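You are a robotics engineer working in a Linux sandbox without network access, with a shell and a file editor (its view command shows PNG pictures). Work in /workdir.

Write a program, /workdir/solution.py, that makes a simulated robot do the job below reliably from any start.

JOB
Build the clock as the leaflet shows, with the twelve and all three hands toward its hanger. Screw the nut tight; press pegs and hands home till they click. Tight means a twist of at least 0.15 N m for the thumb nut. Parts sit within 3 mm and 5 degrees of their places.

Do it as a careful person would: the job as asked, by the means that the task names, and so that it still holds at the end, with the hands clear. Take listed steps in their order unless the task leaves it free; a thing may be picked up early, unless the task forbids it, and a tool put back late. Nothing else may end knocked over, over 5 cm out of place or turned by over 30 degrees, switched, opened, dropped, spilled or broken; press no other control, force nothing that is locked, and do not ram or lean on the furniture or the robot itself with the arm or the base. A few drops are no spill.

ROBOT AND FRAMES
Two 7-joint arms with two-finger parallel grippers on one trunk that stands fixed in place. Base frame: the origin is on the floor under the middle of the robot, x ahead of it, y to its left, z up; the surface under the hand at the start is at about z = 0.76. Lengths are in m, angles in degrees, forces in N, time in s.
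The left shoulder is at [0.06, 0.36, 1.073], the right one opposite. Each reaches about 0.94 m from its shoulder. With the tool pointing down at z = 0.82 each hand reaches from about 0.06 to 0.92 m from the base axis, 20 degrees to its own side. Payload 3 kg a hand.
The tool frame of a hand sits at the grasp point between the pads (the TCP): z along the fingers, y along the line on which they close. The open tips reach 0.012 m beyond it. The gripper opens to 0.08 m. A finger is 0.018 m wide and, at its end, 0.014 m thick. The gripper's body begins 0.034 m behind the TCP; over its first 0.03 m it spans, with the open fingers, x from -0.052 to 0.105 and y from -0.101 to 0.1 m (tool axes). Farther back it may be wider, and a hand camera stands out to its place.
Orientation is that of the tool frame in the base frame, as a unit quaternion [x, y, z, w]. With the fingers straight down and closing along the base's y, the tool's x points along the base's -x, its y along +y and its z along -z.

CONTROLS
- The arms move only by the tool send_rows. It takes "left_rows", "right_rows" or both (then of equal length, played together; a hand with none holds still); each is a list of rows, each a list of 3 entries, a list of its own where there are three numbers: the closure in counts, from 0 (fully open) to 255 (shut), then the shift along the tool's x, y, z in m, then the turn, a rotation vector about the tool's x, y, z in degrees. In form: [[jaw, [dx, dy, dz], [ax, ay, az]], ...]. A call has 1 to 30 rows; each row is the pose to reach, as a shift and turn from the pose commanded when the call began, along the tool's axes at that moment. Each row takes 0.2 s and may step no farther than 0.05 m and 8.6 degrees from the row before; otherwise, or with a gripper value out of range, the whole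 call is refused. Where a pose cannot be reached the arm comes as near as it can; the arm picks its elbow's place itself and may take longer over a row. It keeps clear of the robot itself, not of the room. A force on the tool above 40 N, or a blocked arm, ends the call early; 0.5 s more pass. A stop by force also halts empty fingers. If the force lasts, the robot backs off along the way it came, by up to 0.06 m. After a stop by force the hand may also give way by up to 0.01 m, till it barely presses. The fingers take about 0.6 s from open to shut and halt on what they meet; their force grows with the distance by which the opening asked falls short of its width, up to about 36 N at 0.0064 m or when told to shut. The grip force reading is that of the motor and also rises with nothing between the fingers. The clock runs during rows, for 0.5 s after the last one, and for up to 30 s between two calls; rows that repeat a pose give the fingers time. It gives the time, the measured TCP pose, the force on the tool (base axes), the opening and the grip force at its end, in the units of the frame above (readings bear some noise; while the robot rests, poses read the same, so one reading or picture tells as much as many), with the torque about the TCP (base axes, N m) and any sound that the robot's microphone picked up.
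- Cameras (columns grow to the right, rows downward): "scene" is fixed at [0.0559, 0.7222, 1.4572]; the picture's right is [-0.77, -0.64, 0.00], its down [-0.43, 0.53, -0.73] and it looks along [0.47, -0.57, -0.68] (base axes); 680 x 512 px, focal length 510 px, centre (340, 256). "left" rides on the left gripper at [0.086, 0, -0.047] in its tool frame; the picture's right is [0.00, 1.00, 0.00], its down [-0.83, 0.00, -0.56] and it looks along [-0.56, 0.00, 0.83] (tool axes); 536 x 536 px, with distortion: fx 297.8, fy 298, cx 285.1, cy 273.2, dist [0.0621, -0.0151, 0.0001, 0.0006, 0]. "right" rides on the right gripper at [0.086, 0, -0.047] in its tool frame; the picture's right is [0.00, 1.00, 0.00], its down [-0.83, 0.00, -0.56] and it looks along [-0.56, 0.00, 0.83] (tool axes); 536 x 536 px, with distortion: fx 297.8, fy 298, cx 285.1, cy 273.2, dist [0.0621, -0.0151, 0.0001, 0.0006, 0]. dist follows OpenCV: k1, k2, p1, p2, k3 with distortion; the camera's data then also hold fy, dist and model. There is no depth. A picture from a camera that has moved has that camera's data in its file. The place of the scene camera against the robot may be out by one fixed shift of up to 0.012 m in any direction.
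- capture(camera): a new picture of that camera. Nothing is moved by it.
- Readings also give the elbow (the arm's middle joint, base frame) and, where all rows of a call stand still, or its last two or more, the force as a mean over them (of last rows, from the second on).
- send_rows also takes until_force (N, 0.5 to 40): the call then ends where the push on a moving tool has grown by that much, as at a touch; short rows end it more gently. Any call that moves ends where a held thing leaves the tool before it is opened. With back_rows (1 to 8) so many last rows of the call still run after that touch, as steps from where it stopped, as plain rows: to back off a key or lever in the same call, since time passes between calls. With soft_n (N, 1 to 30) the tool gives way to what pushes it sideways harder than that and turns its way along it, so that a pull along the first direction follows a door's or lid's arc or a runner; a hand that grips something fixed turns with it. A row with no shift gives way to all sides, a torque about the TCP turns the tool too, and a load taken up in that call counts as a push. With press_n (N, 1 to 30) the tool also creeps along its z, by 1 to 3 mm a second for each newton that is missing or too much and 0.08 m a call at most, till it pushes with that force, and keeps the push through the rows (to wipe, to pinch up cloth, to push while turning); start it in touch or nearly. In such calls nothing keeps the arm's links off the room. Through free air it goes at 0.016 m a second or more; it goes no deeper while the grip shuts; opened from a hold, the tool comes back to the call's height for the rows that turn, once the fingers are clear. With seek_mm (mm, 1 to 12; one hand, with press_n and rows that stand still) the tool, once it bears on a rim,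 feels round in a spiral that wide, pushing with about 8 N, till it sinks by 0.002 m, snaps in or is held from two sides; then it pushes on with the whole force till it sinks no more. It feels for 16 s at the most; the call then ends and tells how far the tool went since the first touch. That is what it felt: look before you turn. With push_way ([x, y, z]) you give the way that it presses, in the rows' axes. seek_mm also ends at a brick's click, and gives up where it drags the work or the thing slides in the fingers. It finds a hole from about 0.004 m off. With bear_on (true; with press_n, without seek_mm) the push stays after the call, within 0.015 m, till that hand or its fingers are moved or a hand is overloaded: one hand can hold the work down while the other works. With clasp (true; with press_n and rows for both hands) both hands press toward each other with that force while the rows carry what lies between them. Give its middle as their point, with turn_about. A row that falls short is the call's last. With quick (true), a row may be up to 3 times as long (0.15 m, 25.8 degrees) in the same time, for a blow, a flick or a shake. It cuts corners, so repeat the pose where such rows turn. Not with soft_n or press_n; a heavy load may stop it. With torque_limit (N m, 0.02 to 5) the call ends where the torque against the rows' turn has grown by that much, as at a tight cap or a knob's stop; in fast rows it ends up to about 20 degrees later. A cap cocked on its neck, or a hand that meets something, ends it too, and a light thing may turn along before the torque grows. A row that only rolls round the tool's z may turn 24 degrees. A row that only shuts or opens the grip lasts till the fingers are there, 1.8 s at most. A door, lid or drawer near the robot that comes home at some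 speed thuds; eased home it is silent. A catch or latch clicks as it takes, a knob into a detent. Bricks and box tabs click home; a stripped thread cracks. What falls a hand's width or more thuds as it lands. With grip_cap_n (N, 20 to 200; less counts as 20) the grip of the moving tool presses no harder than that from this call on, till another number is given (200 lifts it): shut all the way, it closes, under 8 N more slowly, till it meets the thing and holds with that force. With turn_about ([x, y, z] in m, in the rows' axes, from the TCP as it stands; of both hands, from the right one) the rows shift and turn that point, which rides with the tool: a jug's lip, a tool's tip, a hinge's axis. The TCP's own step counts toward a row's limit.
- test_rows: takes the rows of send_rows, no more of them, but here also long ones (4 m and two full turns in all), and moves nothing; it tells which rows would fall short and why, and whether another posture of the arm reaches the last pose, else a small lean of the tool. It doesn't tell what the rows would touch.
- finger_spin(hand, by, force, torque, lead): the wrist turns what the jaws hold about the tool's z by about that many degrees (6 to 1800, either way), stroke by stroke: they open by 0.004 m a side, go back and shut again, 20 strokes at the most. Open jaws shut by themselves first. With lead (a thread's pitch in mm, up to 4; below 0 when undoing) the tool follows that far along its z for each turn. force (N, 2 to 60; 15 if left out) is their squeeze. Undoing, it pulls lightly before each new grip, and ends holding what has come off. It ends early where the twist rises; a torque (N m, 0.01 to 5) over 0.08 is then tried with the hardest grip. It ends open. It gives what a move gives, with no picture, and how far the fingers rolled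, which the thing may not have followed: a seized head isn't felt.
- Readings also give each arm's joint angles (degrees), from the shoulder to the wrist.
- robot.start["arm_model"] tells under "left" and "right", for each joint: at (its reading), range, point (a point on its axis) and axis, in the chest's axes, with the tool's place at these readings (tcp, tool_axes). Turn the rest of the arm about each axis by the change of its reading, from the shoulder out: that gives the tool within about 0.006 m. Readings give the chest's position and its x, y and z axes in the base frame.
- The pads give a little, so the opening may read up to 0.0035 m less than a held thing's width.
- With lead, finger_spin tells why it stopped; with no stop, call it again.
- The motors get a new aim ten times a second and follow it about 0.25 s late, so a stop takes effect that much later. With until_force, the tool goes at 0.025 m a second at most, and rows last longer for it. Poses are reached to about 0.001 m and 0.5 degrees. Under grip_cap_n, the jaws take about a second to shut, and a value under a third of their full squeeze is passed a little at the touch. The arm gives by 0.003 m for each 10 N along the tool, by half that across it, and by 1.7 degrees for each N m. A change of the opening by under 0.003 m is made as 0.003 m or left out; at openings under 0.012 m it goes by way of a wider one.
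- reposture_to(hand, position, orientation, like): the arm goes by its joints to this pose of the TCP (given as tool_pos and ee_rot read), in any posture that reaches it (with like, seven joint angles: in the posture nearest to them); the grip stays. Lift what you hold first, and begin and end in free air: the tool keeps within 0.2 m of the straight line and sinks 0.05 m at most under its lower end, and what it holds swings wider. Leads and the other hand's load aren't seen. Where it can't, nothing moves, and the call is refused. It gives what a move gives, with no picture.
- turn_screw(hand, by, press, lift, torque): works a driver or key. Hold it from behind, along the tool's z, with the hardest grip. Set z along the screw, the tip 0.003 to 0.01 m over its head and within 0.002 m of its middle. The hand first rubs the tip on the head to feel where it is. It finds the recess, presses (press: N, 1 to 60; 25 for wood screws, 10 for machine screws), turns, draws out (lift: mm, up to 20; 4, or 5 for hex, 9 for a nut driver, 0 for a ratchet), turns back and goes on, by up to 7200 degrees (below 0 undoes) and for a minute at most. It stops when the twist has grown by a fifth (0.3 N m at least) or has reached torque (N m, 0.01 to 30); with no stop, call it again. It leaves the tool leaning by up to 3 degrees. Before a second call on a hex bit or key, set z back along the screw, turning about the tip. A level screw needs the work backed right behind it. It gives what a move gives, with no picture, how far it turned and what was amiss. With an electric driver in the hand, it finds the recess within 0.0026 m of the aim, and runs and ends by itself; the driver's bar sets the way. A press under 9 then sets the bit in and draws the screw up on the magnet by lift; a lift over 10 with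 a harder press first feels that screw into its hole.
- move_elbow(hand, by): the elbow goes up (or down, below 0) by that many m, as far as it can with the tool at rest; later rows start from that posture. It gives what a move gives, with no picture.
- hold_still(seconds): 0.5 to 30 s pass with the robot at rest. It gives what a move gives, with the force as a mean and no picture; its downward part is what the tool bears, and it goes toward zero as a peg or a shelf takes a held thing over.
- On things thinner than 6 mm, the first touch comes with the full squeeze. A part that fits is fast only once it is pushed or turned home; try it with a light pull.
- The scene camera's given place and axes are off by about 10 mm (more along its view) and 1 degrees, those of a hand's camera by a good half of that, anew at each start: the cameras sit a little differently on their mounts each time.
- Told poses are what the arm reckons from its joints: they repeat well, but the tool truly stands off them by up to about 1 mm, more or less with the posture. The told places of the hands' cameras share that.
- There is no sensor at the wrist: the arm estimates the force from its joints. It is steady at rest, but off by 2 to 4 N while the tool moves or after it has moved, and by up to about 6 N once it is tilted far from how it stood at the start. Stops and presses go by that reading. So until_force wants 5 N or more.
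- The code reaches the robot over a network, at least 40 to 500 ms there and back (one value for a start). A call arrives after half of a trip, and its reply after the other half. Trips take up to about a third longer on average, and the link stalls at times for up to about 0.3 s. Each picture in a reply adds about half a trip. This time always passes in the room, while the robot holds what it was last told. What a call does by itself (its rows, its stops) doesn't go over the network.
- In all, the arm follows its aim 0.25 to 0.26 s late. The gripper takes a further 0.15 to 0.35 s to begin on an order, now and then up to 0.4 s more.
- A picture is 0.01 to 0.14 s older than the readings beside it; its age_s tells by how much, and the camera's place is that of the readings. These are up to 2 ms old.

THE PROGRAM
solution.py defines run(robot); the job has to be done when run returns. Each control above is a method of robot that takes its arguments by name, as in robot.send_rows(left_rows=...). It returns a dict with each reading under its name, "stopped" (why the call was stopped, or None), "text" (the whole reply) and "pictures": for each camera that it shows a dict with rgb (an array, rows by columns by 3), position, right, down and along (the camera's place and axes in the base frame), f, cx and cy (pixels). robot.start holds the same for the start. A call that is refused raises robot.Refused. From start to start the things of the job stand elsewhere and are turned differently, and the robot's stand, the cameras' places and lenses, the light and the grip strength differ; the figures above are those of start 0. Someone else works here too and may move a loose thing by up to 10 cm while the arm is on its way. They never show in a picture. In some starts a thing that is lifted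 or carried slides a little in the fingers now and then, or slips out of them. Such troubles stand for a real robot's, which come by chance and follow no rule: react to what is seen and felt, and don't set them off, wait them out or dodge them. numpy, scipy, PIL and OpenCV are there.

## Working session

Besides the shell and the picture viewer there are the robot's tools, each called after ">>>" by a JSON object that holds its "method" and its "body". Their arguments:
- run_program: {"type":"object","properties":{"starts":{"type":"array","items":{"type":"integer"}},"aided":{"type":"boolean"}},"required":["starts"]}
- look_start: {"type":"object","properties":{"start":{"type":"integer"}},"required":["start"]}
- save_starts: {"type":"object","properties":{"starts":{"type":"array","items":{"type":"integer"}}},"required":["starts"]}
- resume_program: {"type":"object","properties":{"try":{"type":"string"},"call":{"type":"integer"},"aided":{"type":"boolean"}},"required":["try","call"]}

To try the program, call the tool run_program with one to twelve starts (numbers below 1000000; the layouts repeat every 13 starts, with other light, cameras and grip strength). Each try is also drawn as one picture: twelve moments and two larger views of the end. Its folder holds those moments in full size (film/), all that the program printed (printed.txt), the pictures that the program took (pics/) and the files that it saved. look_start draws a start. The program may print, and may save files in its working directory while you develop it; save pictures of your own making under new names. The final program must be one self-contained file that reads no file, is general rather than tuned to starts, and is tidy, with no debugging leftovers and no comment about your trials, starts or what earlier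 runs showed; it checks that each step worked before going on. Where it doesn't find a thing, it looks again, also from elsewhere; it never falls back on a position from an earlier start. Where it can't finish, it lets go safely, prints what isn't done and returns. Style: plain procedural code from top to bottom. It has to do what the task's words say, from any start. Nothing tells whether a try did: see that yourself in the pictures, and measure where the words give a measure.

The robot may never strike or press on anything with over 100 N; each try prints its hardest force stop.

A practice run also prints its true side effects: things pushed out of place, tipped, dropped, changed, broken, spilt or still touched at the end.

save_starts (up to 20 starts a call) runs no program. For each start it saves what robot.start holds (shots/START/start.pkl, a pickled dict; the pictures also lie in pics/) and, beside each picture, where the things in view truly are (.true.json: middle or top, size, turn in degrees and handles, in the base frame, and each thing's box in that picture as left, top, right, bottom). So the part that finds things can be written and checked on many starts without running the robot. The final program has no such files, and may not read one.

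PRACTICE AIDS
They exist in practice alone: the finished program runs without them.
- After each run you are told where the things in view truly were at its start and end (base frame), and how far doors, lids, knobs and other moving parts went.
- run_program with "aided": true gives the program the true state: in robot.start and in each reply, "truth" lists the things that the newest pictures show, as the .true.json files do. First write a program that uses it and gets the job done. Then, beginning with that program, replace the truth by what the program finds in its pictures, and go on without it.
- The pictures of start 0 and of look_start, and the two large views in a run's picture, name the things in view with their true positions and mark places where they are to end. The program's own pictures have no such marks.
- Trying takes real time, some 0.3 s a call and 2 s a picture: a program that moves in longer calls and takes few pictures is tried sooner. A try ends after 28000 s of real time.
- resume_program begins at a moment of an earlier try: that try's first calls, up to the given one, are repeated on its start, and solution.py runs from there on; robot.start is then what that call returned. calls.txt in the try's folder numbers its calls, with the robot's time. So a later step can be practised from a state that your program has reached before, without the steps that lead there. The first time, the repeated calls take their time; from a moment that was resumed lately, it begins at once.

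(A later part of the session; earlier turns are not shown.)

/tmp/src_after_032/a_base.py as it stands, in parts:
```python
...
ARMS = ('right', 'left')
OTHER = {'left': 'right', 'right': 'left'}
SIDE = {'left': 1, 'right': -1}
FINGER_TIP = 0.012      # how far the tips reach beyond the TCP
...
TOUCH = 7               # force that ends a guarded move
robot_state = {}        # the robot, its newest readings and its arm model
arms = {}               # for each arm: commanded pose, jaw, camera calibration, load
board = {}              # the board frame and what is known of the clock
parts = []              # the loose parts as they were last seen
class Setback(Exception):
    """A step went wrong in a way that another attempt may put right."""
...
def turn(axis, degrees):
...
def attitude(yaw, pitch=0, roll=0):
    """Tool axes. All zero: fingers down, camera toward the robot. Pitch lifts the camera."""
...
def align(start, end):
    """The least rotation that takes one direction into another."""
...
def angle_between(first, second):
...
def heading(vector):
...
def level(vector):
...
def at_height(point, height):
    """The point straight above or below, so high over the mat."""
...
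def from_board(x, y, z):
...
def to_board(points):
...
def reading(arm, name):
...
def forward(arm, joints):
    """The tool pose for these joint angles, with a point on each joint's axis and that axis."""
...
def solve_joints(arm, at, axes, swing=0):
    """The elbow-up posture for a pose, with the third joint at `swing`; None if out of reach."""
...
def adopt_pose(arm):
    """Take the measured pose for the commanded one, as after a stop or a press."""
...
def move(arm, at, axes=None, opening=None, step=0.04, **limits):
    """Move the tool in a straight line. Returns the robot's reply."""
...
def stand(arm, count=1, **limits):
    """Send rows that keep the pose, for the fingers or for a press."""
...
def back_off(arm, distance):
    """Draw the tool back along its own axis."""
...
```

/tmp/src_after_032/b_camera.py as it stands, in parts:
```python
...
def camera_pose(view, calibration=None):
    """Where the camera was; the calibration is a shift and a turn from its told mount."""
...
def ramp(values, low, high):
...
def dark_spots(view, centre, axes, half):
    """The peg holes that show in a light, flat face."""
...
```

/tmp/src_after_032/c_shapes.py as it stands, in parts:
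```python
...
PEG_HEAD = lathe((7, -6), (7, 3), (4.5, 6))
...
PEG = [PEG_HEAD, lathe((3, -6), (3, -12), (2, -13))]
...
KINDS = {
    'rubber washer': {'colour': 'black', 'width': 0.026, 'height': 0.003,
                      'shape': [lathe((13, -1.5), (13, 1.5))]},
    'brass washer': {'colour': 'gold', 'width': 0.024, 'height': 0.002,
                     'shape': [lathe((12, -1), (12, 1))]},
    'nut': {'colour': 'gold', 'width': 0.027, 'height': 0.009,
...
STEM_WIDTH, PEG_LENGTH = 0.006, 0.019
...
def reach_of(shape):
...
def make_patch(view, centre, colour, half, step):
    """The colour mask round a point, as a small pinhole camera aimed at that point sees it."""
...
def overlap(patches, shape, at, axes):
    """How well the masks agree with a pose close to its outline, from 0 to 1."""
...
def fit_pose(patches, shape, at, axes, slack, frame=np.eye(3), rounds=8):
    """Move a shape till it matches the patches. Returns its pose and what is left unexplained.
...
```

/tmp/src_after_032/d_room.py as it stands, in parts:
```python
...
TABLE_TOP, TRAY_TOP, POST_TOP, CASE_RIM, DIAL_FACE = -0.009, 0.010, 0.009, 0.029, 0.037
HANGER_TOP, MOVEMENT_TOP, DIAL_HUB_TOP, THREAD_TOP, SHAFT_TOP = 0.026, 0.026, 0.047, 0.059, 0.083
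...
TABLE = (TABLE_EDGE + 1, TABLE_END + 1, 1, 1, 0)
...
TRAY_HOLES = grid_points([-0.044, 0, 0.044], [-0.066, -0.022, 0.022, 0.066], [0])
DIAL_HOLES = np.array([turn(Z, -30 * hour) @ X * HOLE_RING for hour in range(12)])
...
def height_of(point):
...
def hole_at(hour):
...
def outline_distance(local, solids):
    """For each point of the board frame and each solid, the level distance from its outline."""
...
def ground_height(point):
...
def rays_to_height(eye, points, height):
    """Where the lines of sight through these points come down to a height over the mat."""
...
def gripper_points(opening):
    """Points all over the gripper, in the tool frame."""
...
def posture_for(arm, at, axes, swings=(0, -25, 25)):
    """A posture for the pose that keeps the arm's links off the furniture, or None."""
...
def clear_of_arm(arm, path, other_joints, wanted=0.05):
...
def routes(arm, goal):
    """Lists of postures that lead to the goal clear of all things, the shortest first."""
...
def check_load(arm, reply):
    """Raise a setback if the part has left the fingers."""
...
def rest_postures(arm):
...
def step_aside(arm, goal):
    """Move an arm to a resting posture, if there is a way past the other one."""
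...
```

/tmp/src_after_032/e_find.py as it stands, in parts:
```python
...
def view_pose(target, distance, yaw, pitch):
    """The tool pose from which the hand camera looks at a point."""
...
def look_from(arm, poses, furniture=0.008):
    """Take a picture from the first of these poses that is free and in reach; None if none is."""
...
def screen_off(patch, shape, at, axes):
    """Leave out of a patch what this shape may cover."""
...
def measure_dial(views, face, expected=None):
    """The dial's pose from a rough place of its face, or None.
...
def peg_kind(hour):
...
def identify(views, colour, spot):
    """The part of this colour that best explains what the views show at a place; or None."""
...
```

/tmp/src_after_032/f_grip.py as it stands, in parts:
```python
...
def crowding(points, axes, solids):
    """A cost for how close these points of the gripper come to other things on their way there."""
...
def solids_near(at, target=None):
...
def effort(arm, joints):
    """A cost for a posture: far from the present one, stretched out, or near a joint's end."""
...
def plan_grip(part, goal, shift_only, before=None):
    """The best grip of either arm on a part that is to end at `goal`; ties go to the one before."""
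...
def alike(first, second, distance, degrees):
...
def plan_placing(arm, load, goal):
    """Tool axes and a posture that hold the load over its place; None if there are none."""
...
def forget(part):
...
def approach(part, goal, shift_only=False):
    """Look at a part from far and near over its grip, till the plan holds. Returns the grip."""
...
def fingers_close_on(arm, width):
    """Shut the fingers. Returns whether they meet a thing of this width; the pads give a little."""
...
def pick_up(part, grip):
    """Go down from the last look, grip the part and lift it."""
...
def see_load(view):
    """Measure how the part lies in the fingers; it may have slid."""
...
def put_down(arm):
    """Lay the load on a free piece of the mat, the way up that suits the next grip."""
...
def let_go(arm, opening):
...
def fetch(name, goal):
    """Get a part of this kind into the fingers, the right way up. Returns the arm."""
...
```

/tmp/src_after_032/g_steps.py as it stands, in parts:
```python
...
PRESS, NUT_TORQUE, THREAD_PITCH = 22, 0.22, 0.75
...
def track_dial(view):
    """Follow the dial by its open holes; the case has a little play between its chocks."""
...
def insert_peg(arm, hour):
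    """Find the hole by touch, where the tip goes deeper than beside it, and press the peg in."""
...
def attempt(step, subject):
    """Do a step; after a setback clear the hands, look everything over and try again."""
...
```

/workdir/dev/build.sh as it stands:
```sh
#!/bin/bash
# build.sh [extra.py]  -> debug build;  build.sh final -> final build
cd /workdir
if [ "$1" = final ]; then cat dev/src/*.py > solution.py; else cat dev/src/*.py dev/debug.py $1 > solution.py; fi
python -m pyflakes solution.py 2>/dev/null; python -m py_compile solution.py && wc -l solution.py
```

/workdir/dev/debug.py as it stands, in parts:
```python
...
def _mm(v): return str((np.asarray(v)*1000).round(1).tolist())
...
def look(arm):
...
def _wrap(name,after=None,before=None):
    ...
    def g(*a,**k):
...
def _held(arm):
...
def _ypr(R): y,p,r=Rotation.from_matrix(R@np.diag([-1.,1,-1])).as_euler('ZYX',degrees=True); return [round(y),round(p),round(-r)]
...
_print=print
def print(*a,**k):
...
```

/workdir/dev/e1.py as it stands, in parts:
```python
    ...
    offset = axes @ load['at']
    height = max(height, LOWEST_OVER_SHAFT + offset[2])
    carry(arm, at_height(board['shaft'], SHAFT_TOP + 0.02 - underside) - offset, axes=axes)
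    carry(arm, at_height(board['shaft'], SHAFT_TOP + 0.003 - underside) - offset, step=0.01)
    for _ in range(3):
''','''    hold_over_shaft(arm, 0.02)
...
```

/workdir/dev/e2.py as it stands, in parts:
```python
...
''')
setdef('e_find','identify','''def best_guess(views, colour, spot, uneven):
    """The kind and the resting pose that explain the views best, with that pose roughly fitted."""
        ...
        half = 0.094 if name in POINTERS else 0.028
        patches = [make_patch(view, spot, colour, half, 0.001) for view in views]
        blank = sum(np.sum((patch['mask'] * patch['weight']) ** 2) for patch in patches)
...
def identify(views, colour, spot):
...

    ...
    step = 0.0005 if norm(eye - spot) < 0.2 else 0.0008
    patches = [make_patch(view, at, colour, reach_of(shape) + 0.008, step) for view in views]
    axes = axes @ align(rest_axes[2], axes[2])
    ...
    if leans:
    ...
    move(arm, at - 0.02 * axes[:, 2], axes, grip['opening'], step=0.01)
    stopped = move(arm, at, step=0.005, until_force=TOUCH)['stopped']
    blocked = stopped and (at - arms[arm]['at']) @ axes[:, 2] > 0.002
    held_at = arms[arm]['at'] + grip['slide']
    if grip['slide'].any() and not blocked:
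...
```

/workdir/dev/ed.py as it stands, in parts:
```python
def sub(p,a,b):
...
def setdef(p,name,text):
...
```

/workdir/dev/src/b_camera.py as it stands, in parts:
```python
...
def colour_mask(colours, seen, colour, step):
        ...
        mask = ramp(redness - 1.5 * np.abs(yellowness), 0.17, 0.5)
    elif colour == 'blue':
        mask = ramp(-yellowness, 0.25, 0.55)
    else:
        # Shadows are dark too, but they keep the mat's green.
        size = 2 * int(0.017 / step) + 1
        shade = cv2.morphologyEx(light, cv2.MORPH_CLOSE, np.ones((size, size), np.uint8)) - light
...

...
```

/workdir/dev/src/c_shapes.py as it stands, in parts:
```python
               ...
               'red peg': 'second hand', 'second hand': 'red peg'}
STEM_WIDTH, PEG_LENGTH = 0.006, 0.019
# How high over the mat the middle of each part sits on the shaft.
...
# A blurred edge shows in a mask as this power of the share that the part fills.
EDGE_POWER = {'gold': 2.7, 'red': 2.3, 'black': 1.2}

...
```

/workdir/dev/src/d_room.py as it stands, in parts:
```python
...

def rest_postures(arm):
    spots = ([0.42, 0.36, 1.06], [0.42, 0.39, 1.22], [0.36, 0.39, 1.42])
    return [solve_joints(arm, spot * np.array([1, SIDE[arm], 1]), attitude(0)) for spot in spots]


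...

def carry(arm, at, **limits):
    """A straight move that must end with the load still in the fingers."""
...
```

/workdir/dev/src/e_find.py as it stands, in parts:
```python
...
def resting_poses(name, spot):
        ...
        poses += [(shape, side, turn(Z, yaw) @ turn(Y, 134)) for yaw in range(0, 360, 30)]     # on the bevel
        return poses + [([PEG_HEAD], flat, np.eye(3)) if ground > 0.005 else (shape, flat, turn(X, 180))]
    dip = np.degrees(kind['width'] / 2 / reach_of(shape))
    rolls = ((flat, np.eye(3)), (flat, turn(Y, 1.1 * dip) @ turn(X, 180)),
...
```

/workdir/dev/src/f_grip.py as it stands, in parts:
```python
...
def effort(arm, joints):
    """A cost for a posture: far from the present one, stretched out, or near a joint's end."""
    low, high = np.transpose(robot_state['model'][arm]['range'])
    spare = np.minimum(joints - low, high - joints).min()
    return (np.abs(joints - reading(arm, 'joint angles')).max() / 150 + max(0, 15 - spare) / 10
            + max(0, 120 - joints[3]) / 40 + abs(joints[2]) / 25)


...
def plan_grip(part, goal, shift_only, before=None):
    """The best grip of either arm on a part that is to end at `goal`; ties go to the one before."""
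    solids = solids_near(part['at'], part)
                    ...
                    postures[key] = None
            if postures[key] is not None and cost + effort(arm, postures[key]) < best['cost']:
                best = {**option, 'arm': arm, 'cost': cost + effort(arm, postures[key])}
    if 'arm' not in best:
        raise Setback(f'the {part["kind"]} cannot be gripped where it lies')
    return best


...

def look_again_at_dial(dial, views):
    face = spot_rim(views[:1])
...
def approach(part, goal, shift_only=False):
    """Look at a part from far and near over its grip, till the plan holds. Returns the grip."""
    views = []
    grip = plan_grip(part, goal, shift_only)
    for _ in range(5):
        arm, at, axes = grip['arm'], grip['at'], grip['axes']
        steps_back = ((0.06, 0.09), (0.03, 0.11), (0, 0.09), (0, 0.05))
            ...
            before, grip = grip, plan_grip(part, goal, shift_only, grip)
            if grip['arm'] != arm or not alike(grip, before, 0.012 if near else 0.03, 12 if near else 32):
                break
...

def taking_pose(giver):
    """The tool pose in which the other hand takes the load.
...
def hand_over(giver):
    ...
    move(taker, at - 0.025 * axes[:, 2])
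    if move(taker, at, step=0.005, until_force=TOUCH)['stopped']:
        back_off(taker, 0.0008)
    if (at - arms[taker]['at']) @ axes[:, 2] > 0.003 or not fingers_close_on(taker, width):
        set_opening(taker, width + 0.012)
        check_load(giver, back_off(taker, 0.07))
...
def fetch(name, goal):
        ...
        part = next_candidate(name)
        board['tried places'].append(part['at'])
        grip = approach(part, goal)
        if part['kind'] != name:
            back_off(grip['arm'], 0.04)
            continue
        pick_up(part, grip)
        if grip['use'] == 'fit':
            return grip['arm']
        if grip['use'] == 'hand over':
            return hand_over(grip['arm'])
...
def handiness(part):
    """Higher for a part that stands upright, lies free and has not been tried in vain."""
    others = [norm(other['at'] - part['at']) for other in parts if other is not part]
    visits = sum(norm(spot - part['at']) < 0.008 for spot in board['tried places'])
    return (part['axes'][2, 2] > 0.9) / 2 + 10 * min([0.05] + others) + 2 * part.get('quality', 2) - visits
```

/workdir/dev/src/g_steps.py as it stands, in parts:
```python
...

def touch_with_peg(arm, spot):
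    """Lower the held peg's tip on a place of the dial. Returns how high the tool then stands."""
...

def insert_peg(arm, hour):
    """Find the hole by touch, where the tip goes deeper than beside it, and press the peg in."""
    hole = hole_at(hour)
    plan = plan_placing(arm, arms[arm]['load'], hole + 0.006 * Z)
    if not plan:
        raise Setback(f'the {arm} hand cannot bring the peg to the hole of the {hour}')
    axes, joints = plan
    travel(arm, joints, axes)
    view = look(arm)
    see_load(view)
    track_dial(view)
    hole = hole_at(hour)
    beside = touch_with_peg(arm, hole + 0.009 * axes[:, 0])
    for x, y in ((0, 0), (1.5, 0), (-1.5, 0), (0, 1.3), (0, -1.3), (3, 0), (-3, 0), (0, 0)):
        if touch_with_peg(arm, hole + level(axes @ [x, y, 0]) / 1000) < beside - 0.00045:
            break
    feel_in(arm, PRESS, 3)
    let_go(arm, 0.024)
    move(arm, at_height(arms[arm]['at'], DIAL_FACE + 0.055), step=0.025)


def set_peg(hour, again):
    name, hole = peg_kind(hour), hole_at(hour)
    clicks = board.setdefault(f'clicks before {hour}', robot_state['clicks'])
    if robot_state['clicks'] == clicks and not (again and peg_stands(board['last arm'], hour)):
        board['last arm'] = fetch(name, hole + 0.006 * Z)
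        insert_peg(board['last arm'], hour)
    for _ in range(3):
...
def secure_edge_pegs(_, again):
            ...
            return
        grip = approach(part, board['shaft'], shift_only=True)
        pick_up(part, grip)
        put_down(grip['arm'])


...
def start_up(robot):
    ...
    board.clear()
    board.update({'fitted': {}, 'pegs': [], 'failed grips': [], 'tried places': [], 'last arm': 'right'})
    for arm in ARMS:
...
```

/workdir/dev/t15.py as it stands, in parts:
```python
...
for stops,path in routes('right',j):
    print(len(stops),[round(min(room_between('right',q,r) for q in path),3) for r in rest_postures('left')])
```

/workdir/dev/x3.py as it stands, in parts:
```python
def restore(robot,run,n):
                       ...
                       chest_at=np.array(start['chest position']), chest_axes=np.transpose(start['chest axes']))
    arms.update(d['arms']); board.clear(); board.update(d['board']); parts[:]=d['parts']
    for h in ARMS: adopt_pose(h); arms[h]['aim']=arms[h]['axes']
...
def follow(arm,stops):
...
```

View /tmp/o.png

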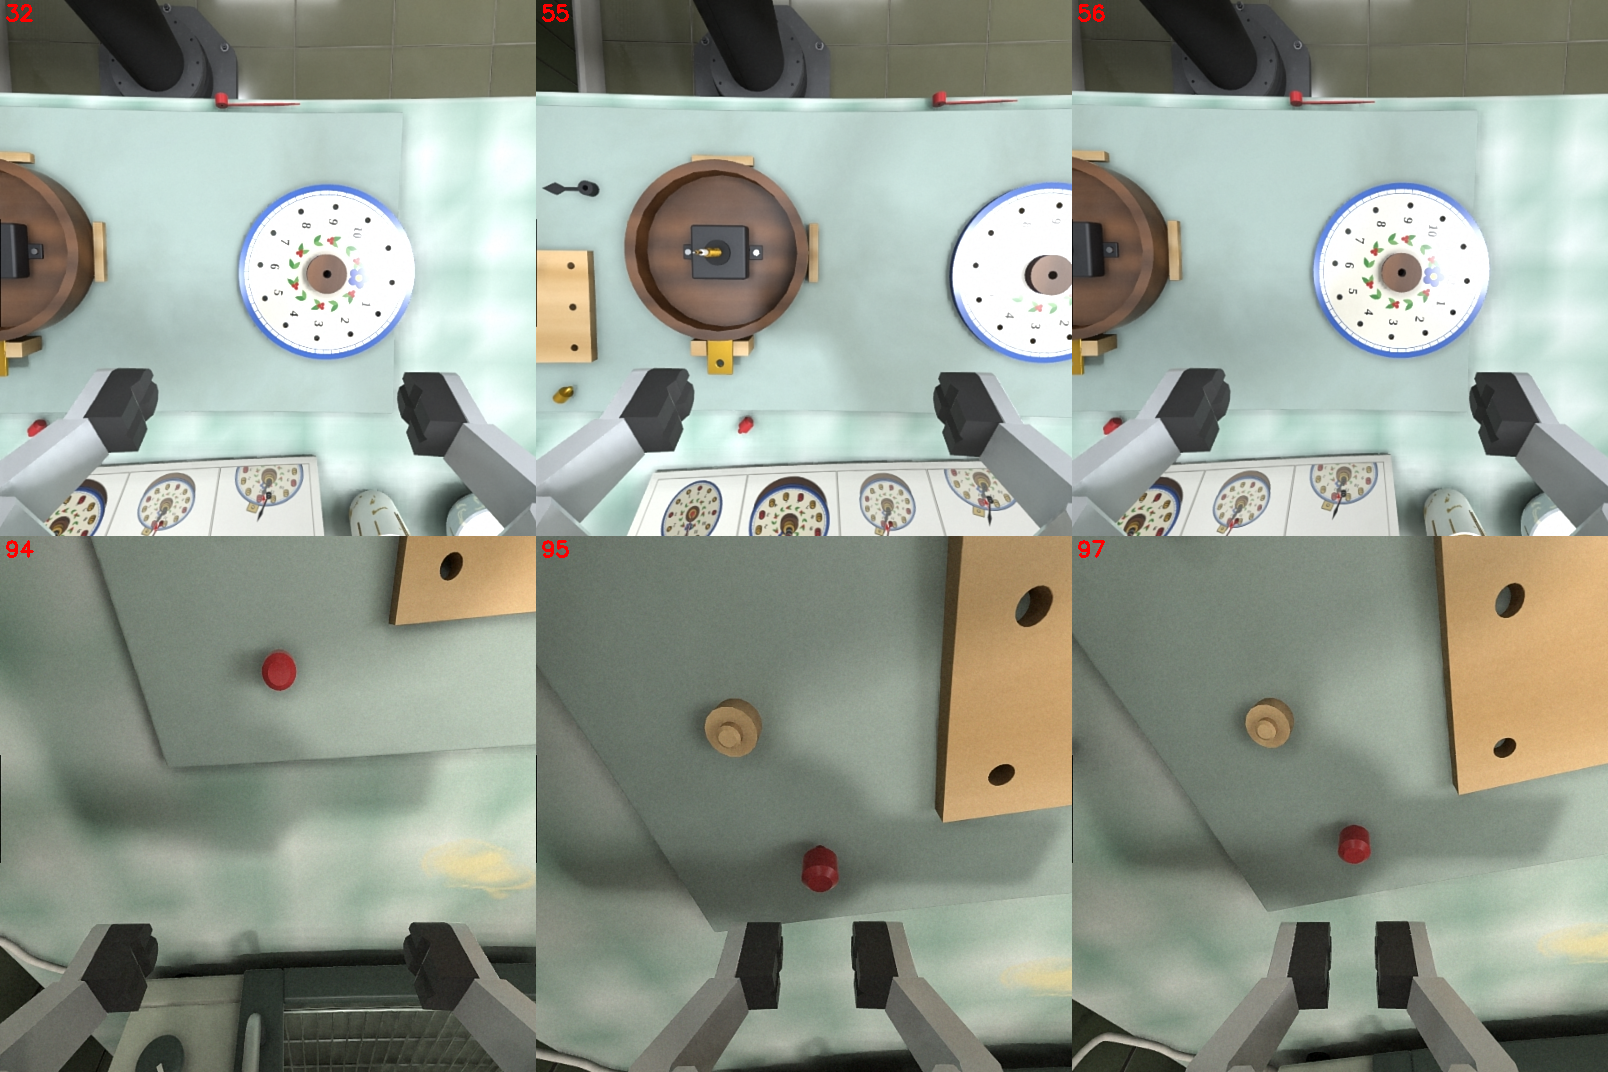

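```bash
cd /workdir/dev; cat ed.py; cat > e3.py <<'E'
from ed import *
# ---- camera: shade mask
sub('b_camera',"""    elif colour == 'blue':
        mask = ramp(-yellowness, 0.25, 0.55)
""","""    elif colour == 'blue':
        mask = ramp(-yellowness, 0.25, 0.55)
    elif colour == 'not white':
        mask = ramp(colours[..., 2] / np.percentile(colours[..., 2][seen], 85), 0.7, 0.35)
""")
sub('c_shapes',"'black': 1.2}","'black': 1.2, 'not white': 1}")
sub('c_shapes',"STEM_WIDTH, PEG_LENGTH = 0.006, 0.019","STEM_WIDTH, PEG_LENGTH, PEG_TIP = 0.006, 0.019, 0.013")
# ---- routes
setdef('d_room','rest_postures','''def rest_postures(arm):
    spots = ([0.42, 0.36, 1.06], [0.42, 0.39, 1.22], [0.36, 0.39, 1.42], [0.3, 0.62, 1.2])
    return [solve_joints(arm, spot * np.array([1, SIDE[arm], 1]), attitude(0)) for spot in spots]
''')
setdef('d_room','travel','''def make_room(arm, path, wanted):
    """See to it that the other arm is clear of this arm's path. Returns whether it is."""
    other = OTHER[arm]
    if clear_of_arm(arm, path, reading(other, 'joint angles'), wanted):
        return True
    nearest = rest_postures(other)[0]
    return any(clear_of_arm(arm, path, rest, wanted)
               and (step_aside(other, rest) or step_aside(other, nearest) and step_aside(other, rest))
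               for rest in rest_postures(other))


def travel(arm, joints, axes, company=False):
    """Go through free air to a posture. The other arm makes room, unless its company is wanted."""
    for wanted in (0.01,) if company else (0.05, 0.025):
        for stops, path in routes(arm, joints):
            if (clear_of_arm(arm, path, reading(OTHER[arm], 'joint angles'), wanted) if company
                    else make_room(arm, path, wanted)):
                follow(arm, stops)
                arms[arm]['aim'] = axes
                return
    board['blocked'].append((arm, forward(arm, joints)[0]))
    raise Setback(f'there is no free way for the {arm} arm')
''')
sub('d_room','''def carry(arm, at, **limits):''','''def reach_in(arm, at):
    """A guarded move along the tool's axis. Returns by how much it falls short.

    The force readings are rough, so a stop counts only if it comes again.
    """
    for _ in range(3):
        stopped = move(arm, at, step=0.005, until_force=TOUCH)['stopped']
        missing = (at - arms[arm]['at']) @ arms[arm]['aim'][:, 2] if stopped else 0
        if missing < 0.003:
            break
    return missing


def carry(arm, at, **limits):''')
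sub('g_steps',"""'failed grips': [], 'tried places': [], 'last arm': 'right'})""","""'failed grips': [], 'tried places': [], 'blocked': [],
                  'last arm': 'right'})""")
# ---- finding
sub('e_find',"""        return poses + [([PEG_HEAD], flat, np.eye(3)) if ground > 0.005 else (shape, flat, turn(X, 180))]
""","""        holes = [from_board(*hole) for hole in TRAY_HOLES] + [hole_at(hour) for hour in range(12) if 'face' in board]
        if norm(level(spot - holes), axis=1).min() < 0.009:
            return poses + [([PEG_HEAD], flat, np.eye(3))]
        return poses + [(shape, flat, turn(X, 180)), (shape, at_height(spot, ground + PEG_TIP), np.eye(3))]
""")
sub('e_find','''def best_guess(''','''def loose_patches(views, centre, colour, half, step):
    """Patches round a loose part, without the pegs of its colour that are home in the dial."""
    patches = [make_patch(view, centre, colour, half, step) for view in views]
    for hour in board['pegs']:
        if peg_kind(hour) == f'{colour} peg' and norm(hole_at(hour) - centre) < half + 0.03:
            for patch in patches:
                screen_off(patch, [PEG_HEAD], hole_at(hour) + 0.006 * Z, np.eye(3))
    return patches


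def best_guess(''')
sub('e_find',"patches = [make_patch(view, spot, colour, half, 0.001) for view in views]","patches = loose_patches(views, spot, colour, half, 0.001)")
sub('e_find',"patches = [make_patch(view, at, colour, reach_of(shape) + 0.008, step) for view in views]","patches = loose_patches(views, at, colour, reach_of(shape) + 0.008, step)")
# ---- grips
sub('f_grip',"""            if postures[key] is not None and cost + effort(arm, postures[key]) < best['cost']:
                best = {**option, 'arm': arm, 'cost': cost + effort(arm, postures[key])}
    if 'arm' not in best:
        raise Setback(f'the {part["kind"]} cannot be gripped where it lies')
    return best
""","""            if postures[key] is not None and cost + effort(arm, postures[key]) < best['cost']:
                best = {**option, 'arm': arm, 'cost': cost + effort(arm, postures[key])}
    return best if 'arm' in best else None
""")
sub('f_grip','''is to end at `goal`; ties go to the one before."""''','''is to end at `goal`, or None; ties go to the one before."""''')
sub('f_grip','''    """A cost for a posture: far from the present one, stretched out, or near a joint's end."""
    low, high = np.transpose(robot_state['model'][arm]['range'])
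    spare = np.minimum(joints - low, high - joints).min()
    return (np.abs(joints - reading(arm, 'joint angles')).max() / 150 + max(0, 15 - spare) / 10
            + max(0, 120 - joints[3]) / 40 + abs(joints[2]) / 25)
''','''    """A cost for a posture: far off, stretched out, near a joint's end, or where no way led before."""
    low, high = np.transpose(robot_state['model'][arm]['range'])
    spare = np.minimum(joints - low, high - joints).min()
    blocked = sum(which == arm and norm(level(at - forward(arm, joints)[0])) < 0.1 for which, at in board['blocked'])
    return (np.abs(joints - reading(arm, 'joint angles')).max() / 150 + max(0, 15 - spare) / 10
            + max(0, 120 - joints[3]) / 40 + abs(joints[2]) / 25 + 3 * blocked)
''')
sub('f_grip','''def look_again_at_dial(dial, views):''','''def find_twelve(dial):
    """Look at the whole dial from one side after another, till no glare hides its flower."""
    face = dial['at'] - 0.005 * Z
    for yaw, pitch in ((0, 10), (-60, 10), (60, 10), (-120, 15), (0, 40), (180, 15)):
        for arm in ARMS[::-1]:
            view = look_from(arm, [view_pose(face, 0.22, yaw, pitch)])
            pose = view and measure_dial([view], face)
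            if pose:
                dial.update({'at': pose[0], 'axes': pose[1], 'twelve known': True})
                return
            if view:
                break
    raise Setback('the twelve of the dial does not show')


def look_again_at_dial(dial, views):''')
sub('f_grip','''till the plan holds. Returns the grip."""
    views = []
    grip = plan_grip(part, goal, shift_only)
    for _ in range(5):
        arm,''','''till the plan holds. Returns the grip, or None."""
    if part.get('twelve known') is False:
        find_twelve(part)
    views = []
    grip = plan_grip(part, goal, shift_only)
    for _ in range(6):
        if not grip:
            return None
        arm,''')
sub('f_grip',"if grip['arm'] != arm or not alike(","if not grip or grip['arm'] != arm or not alike(")
sub('f_grip',"""    stopped = move(arm, at, step=0.005, until_force=TOUCH)['stopped']
    blocked = stopped and (at - arms[arm]['at']) @ axes[:, 2] > 0.002
""","""    blocked = reach_in(arm, at) > 0.002
""")
sub('f_grip',"""    if move(taker, at, step=0.005, until_force=TOUCH)['stopped']:
        back_off(taker, 0.0008)
    if (at - arms[taker]['at']) @ axes[:, 2] > 0.003 or not fingers_close_on(taker, width):
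""","""    missing = reach_in(taker, at)
    if missing:
        back_off(taker, 0.0008)
    if missing > 0.0025 or not fingers_close_on(taker, width):
""")
sub('f_grip','''def taking_pose(giver):''','''def plan_shove(part):
    """The best way to push a part toward open ground, as (arm, axes, start, end); or None."""
    at, radius = part['at'], KINDS[part['kind']]['width'] / 2 + 0.004 * ('peg' in part['kind'])
    ground = ground_height(at)
    before = solids_near(at, part)
    forget(part)
    after = solids_near(at)
    parts.append(part)
    standing = after[after[:, 5] > ground + 0.002]
    shut = gripper_points(0)
    plans = []
    for bearing in range(0, 360, 15):
        way = turn(Z, bearing) @ X
        track = to_board(at + np.outer([0.008, 0.016, 0.024, 0.035], way))
        rooms = outline_distance(track, standing).min(1, initial=0.04)
        edge = -outline_distance(track[-1], [TABLE])[0]
        if rooms.min() < 0.005 or edge < 0.03:
            continue
        for yaw, half in ((0, 0.009), (90, 0.014), (180, 0.009), (270, 0.014)):
            for pitch, roll in ((0, 0), (20, 0), (-15, 0), (0, 20), (0, -20)):
                axes = attitude(bearing + yaw, pitch, roll)
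                for lift in (0.002, 0.005):
                    start = at_height(at - way * (radius + half + 0.002), ground + lift) - FINGER_TIP * axes[:, 2]
                    start = start + (ground + lift - height_of(shut @ axes.T + start).min()) * Z
                    stops = [shut @ axes.T + start + way * distance for distance in (0, 0.012, 0.024, 0.037)]
                    cost = crowding(stops[0], axes, before) + crowding(np.concatenate(stops[1:]), axes, after)
                    cost += (abs(pitch) + abs(roll)) / 20 + 200 * lift - 150 * min(rooms[-1], edge - 0.02, 0.03)
                    plans.append((cost, axes, start, start + 0.037 * way))
    for cost, axes, start, end in sorted(plans, key=lambda plan: plan[0])[:60]:
        for arm in sorted(ARMS, key=lambda arm: -SIDE[arm] * at[1]) if cost < np.inf else ():
            if all(posture_for(arm, stop, axes) is not None for stop in (start - 0.05 * axes[:, 2], start, end)):
                return arm, axes, start, end
    return None


def shove(part):
    """Push a part that the fingers cannot get round to where they can, with the shut finger tips."""
    plan = part['kind'] != 'dial' and plan_shove(part)
    if not plan:
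        raise Setback(f'the {part["kind"]} cannot be gripped where it lies')
    arm, axes, start, end = plan
    above = start - 0.05 * axes[:, 2]
    travel(arm, posture_for(arm, above, axes), axes)
    move(arm, above, axes, 0)
    move(arm, start - 0.025 * axes[:, 2], step=0.01)
    if reach_in(arm, start) < 0.003:
        move(arm, end, step=0.004, until_force=TOUCH)
        part.update(at=part['at'] + level(arms[arm]['at'] - start), looks=0)
    back_off(arm, 0.05)


def set_aside(part):
    """Lay a part on a free piece of the mat."""
    grip = approach(part, board['shaft'], shift_only=True)
    if grip:
        pick_up(part, grip)
        put_down(grip['arm'])
    else:
        shove(part)


def taking_pose(giver):''')
sub('f_grip',"""        board['tried places'].append(part['at'])
        grip = approach(part, goal)
        if part['kind'] != name:
""","""        board['tried places'].append(part['at'])
        misses = sum(norm(level(old['at'] - part['at'])) < 0.025 for old in board['failed grips'])
        grip = None if misses % 4 == 3 and plan_shove(part) else approach(part, goal)
        if not grip:
            board['failed grips'].append(part.copy())
            shove(part)
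            continue
        if part['kind'] != name:
""")
sub('g_steps',"""        grip = approach(part, board['shaft'], shift_only=True)
        pick_up(part, grip)
        put_down(grip['arm'])
""","""        set_aside(part)
""")
# ---- shaft: finger tips clear of the dial's hub
sub('g_steps',"""LOWEST_OVER_SHAFT + offset[2])
""","""LOWEST_OVER_SHAFT + offset[2])
    if name == 'brass washer':
        height = max(height, DIAL_HUB_TOP + FINGER_TIP + 0.0015 + offset[2])
""")
# ---- pegs
setdef('g_steps','touch_with_peg','''def tip_of_peg(arm):
    load = arms[arm]['load']
    return load['at'] - PEG_TIP * load['axes'][:, 2]


def touch_with_peg(arm, spot):
    """Set the held peg upright with its tip on a place of the dial. Returns how high the tool stands."""
    if height_of(arms[arm]['at']) < DIAL_FACE + 0.03:
        carry(arm, arms[arm]['at'] + 0.0045 * Z)
        adopt_pose(arm)
    axes = align(arms[arm]['aim'] @ arms[arm]['load']['axes'][:, 2], Z) @ arms[arm]['aim']
    carry(arm, spot + 0.003 * Z - axes @ tip_of_peg(arm), axes=axes, step=0.015)
    press_peg(arm, 4, press_n=TOUCH, bear_on=True)
    return arms[arm]['at'][2]


def press_peg(arm, rows, **limits):
    check_load(arm, stand(arm, rows, push_way=(-arms[arm]['aim'][2]).tolist(), **limits))


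def see_tip(view):
    """Measure how the peg stands in the fingers, while its tip is known to rest on the dial."""
    load = arms[view['arm']]['load']
    tip = view['at'] + view['axes'] @ tip_of_peg(view['arm'])
    if height_of(tip - board['face'] + board['at']) > 0.004:
        raise Setback('something lies in the way of the peg')
    tip = rays_to_height(camera_pose(view)[0], tip, height_of(board['face']))
    shape = [piece + PEG_TIP * Z for piece in PEG]
    patches = [make_patch(view, tip + 0.008 * Z, 'not white', 0.014, 0.0003)]
    tip, axes, _ = fit_pose(patches, shape, tip, view['axes'] @ load['axes'], [0.003, 0.0005, 0, 0, 6, 0],
                            turn(Z, heading(view['axes'][:, 0])))
    if overlap(patches, shape, tip, axes) > 0.7:
        load.update(at=view['axes'].T @ (tip + PEG_TIP * axes[:, 2] - view['at']), axes=view['axes'].T @ axes)
''')
setdef('g_steps','insert_peg','''def insert_peg(arm, hour):
    """Set the tip down behind the hole, look at both, find the hole's mouth by touch and press."""
    plan = plan_placing(arm, arms[arm]['load'], hole_at(hour) + 0.006 * Z)
    if not plan:
        raise Setback(f'the {arm} hand cannot bring the peg to the hole of the {hour}')
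    axes, joints = plan
    travel(arm, joints, axes)
    view = look(arm)
    see_load(view)
    track_dial(view)
    for _ in range(2):
        beside = touch_with_peg(arm, hole_at(hour) - 0.011 * level(axes[:, 0]))
        view = look(arm)
        track_dial(view)
        see_tip(view)
        if angle_between(arms[arm]['aim'] @ arms[arm]['load']['axes'][:, 2], Z) < 4:
            break
    hole = min(dark_spots(view, hole_at(hour), np.eye(3), 0.009) + [hole_at(hour) + 0.002 * Z],
               key=lambda spot: norm(spot - hole_at(hour)))
    for x, y in ((0, 0), (1.2, 0), (-1.2, 0), (0, 1.2), (0, -1.2), (2.4, 0), (-2.4, 0), (0, 0)):
        if touch_with_peg(arm, hole + level(axes @ [x, y, 0]) / 1000) < beside - 0.0004:
            break
    press_peg(arm, 3, press_n=PRESS, seek_mm=2)
    let_go(arm, 0.024)
    move(arm, at_height(arms[arm]['at'], DIAL_FACE + 0.055), step=0.025)
''')
sub('g_steps',"""        board['last arm'] = fetch(name, hole + 0.006 * Z)
""","""        for part in [part for part in parts if part['kind'] != name and norm(part['at'] - hole) < 0.03]:
            set_aside(part)
        board['last arm'] = fetch(name, hole + 0.006 * Z)
""")
sub('f_grip','''    """Higher for a part that stands upright, lies free and has not been tried in vain."""''','''    """Higher for a part that has dropped on the dial, stands upright, lies free and is untried."""''')
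sub('f_grip',"""    return (part['axes'][2, 2] > 0.9) / 2 + 10 * min([0.05] + others) + 2 * part.get('quality', 2) - visits""","""    return (4 * (height_of(part['at']) > DIAL_FACE) + (part['axes'][2, 2] > 0.9) / 2 + 10 * min([0.05] + others)
            + 2 * part.get('quality', 2) - visits)""")
E
python e3.py && cat >> debug.py <<'E'
def _hole_err(arm):
    T=_D['truth'] or []; l=arms[arm]['load']; c=arms[arm]['at']+arms[arm]['axes']@l['at']
    P=[t for t in T if 'hour peg' in t['name'] and 'centre' in t]; D=[t for t in T if 'dial' in t['name'] and 'centre' in t]
    if not P or not D: return ''
    p=min(P,key=lambda t:norm(c-t['centre'])); h=min((np.array(D[0]['centre'])+turn(Z,D[0]['yaw']+90)@x for x in DIAL_HOLES),key=lambda h:norm(level(h-c)))
    tip=arms[arm]['at']+arms[arm]['axes']@tip_of_peg(arm); mine=min((hole_at(k) for k in range(12)),key=lambda h:norm(level(h-c)))
    return f" true peg-hole{_mm(arms[arm]['axes'].T@level(p['centre']-h))} mine tip-hole{_mm(arms[arm]['axes'].T@(tip-mine))}"
_wrap('see_tip',lambda r,v:_held(v['arm'])+_hole_err(v['arm']))
_wrap('touch_with_peg',lambda r,a,s:f"{r:.4f} miss{_mm(arms[a]['axes'].T@(arms[a]['at']+arms[a]['axes']@tip_of_peg(a)-s))}")
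_wrap('shove',lambda r,p:p['kind'])
_wrap('plan_shove',lambda r,p:r and f"{r[0]} {_ypr(r[1])} {_mm(to_board(r[2]))} {_mm(to_board(r[3]))}")
E
sed -i "s/_wrap('plan_grip',lambda r,\*a:f\"/_wrap('plan_grip',lambda r,*a:r and f\"/" debug.py; sed -i "s/board.clear(); board.update(d\['board'\])/board.clear(); board.update(blocked=[]); board.update(d['board'])/" off.py x3.py; ./build.sh
```

```text
def sub(p,a,b):
    p='/workdir/dev/src/'+p+'.py'; s=open(p).read(); assert s.count(a)==1,(p,s.count(a),a); open(p,'w').write(s.replace(a,b))
def setdef(p,name,text):
    """replace the top-level function `name` by text"""
    import re
    p='/workdir/dev/src/'+p+'.py'; s=open(p).read(); a=s.index(f'\ndef {name}(')+1
    m=re.search(r'\n\n\n(?=\S)',s[a:]); b=a+m.start() if m else len(s.rstrip('\n'))
    text=text.strip('\n')
    open(p,'w').write(s[:a]+text+s[b:] if text else s[:a]+s[b+3:])
2366 solution.py
```

```bash
cd /workdir/dev; cat > e4.py <<'E'
from ed import *
sub('g_steps',"if height_of(tip - board['face'] + board['at']) > 0.004:","if tip[2] > board['face'][2] + 0.004:")
sub('g_steps',"""    hole = min(dark_spots(view, hole_at(hour), np.eye(3), 0.009) + [hole_at(hour) + 0.002 * Z],
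               key=lambda spot: norm(spot - hole_at(hour)))
""","""    hole = next((spot for spot in dark_spots(view, hole_at(hour), np.eye(3), 0.009)
                 if norm(spot - hole_at(hour)) < 0.002), hole_at(hour))
""")
sub('f_grip',"""        misses = sum(norm(level(old['at'] - part['at'])) < 0.025 for old in board['failed grips'])
        grip = None if misses % 4 == 3 and plan_shove(part) else approach(part, goal)
        if not grip:
            board['failed grips'].append(part.copy())
            shove(part)
""","""        elsewhere = [old for old in board['failed grips'] if norm(level(old['at'] - part['at'])) > 0.025]
        stubborn = len(board['failed grips']) - len(elsewhere) > 2 and plan_shove(part)
        grip = None if stubborn else approach(part, goal)
        if not grip:
            board['failed grips'] = elsewhere
            shove(part)
""")
E
python e4.py; sed -n '1,9p' x3.py > xr.py; cat xr.py > x6.py; cat >> x6.py <<'E'
def run(robot):
    restore(robot,'032_start123',111)
    try:
        insert_peg('left',5); board['clicks before 5']=0; board['last arm']='left'
        for h in (5,7,8,10,11): attempt(set_peg,h)
    except Exception: _print(_tb.format_exc()[-1200:])
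E
./build.sh dev/x6.py; sed -n 505,510p ../runs/032_start123/calls.txt; cat > t17.py <<'E'
exec(open('off.py').read())
vs=vs_('032_start123',[253,261,262]); 
for use in ([0],[1],[1,2]):
    p=identify([vs[i] for i in use],'gold',from_board(-.101,.174,.042)); print(p and (to_board(p['at']),heading(-p['axes'][:,2]),p['axes'][2,2],p['quality']))
parts[:]=[q for q in parts if q['kind']!='gold peg']+[p]; g=plan_grip(p,hole_at(11),False); print(g and (g['arm'],g['use'],g['cost'],to_board(g['at'])))
vs=vs_('032_start117',[94,95,96,97])
for use in ([0],[0,1],[0,1,2,3]):
    p=identify([vs[i] for i in use],'red',from_board(.073,-.13,.005)); print(p and (to_board(p['at']),heading(-p['axes'][:,2]),p['axes'][2,2],p['quality']))
vs_('032_start122',[151]); p=[q for q in parts if q['kind']=='minute hand'][0]; print(to_board(p['at'])); t=time.time(); r=plan_shove(p); print(time.time()-t,r[0],r[1].round(2),to_board(r[2]),to_board(r[3]))
E
python t17.py
```

```text
2382 solution.py
505 1000.5 s send_rows
506 1001.9 s send_rows
507 1004.7 s reposture_to
508 1005.0 s capture
509 1006.1 s send_rows
510 1007.5 s send_rows
(array([-0.1002,  0.1737,  0.044 ]), np.float64(-162.6713219159606), np.float64(-1.8881366044508385e-14), np.float32(0.8713304))
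(array([-0.0997,  0.1739,  0.044 ]), np.float64(-163.62794206928422), np.float64(6.342885897894654e-14), np.float32(0.89065695))
(array([-0.0994,  0.1735,  0.044 ]), np.float64(-167.4643550441778), np.float64(5.366981775462219e-14), np.float32(0.83700556))
('left', 'shift', np.float64(19.77911954262896), array([-0.1029,  0.1733,  0.057 ]))
(array([ 0.0726, -0.1296,  0.013 ]), np.float64(-36.333817209859625), np.float64(1.0), np.float32(0.93880606))
(array([ 0.0725, -0.1294,  0.013 ]), np.float64(134.3235698307378), np.float64(1.0), np.float32(0.94952285))
(array([ 0.0725, -0.1294,  0.013 ]), np.float64(150.11953052512183), np.float64(1.0), np.float32(0.94854635))
[-0.0786  0.1038  0.0075]
1.3845720291137695 right [[-0.   -1.    0.  ]
 [-0.97  0.    0.26]
 [-0.26  0.   -0.97]] [-0.0551  0.1006  0.0159] [-0.0921  0.1007  0.0159]
```

>>> {"method": "resume_program", "body": {"try": "032_start123", "call": 508, "aided": true}}

```text
start 123: the program ran to its end; ended at 1830 s after 486 calls; force stops 0; side effects: none; picture: runs/033_start123/film.png
truly, at the start (base frame, m): rubber washer middle [0.645, -0.27, 0.779], turned -90.0 degrees; clock dial middle [0.638, 0.389, 0.778], turned -101.0 degrees; brass washer middle [0.585, -0.27, 0.779], turned -90.0 degrees; thumb nut middle [0.674, -0.36, 0.764], turned 114.0 degrees; gold hour peg middle [0.542, -0.139, 0.776], turned 168.0 degrees; gold hour peg middle [0.78, -0.216, 0.767], turned -3.0 degrees; red hour peg middle [0.63, -0.103, 0.781], turned -90.0 degrees; gold hour peg middle [0.586, -0.147, 0.781], turned -90.0 degrees; gold hour peg middle [0.536, -0.215, 0.776], turned -175.0 degrees; red hour peg middle [0.488, -0.276, 0.776], turned 180.0 degrees; gold hour peg middle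 [0.63, -0.147, 0.781], turned -90.0 degrees; gold hour peg middle [0.467, -0.136, 0.776], turned -164.0 degrees; red hour peg middle [0.729, 0.124, 0.776], turned 167.0 degrees; gold hour peg middle [0.568, -0.37, 0.767], turned 20.0 degrees; gold hour peg middle [0.63, -0.059, 0.781], turned -90.0 degrees; red hour peg middle [0.771, -0.079, 0.767], turned 145.0 degrees
truly, at the end (base frame, m): clock dial middle [0.57, 0.1, 0.807], turned -90.0 degrees; brass washer middle [0.57, 0.1, 0.817], turned -39.0 degrees; thumb nut middle [0.57, 0.1, 0.822], turned 83.0 degrees; gold hour peg middle [0.606, 0.162, 0.808], turned -105.0 degrees; gold hour peg middle [0.507, 0.064, 0.808], turned 179.0 degrees; red hour peg middle [0.642, 0.099, 0.808], turned -44.0 degrees; gold hour peg middle [0.533, 0.038, 0.808], turned -45.0 degrees; gold hour peg middle [0.534, 0.163, 0.808], turned -120.0 degrees; red hour peg middle [0.569, 0.028, 0.808], turned -164.0 degrees; gold hour peg middle [0.605, 0.037, 0.808], turned -46.0 degrees; gold hour peg middle [0.633, 0.135, 0.808], turned -179.0 degrees; red hour peg middle [0.498, 0.101, 0.809], turned 104.0 degrees; gold hour peg middle [0.508, 0.136, 0.808], turned -47.0 degrees; gold hour peg middle [0.632, 0.063, 0.808], turned -135.0 degrees; red hour peg middle [0.57, 0.172, 0.808], turned 136.0 degrees; hour hand middle [0.505, -0.061, 0.773], turned 180.0 degrees
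Setback: the gold peg does not stand in the hole of the 5.
Setback: the fingers did not close on the gold peg.
Setback: the gold peg does not stand in the hole of the 7.
Setback: the gold peg does not stand in the hole of the 7.
```

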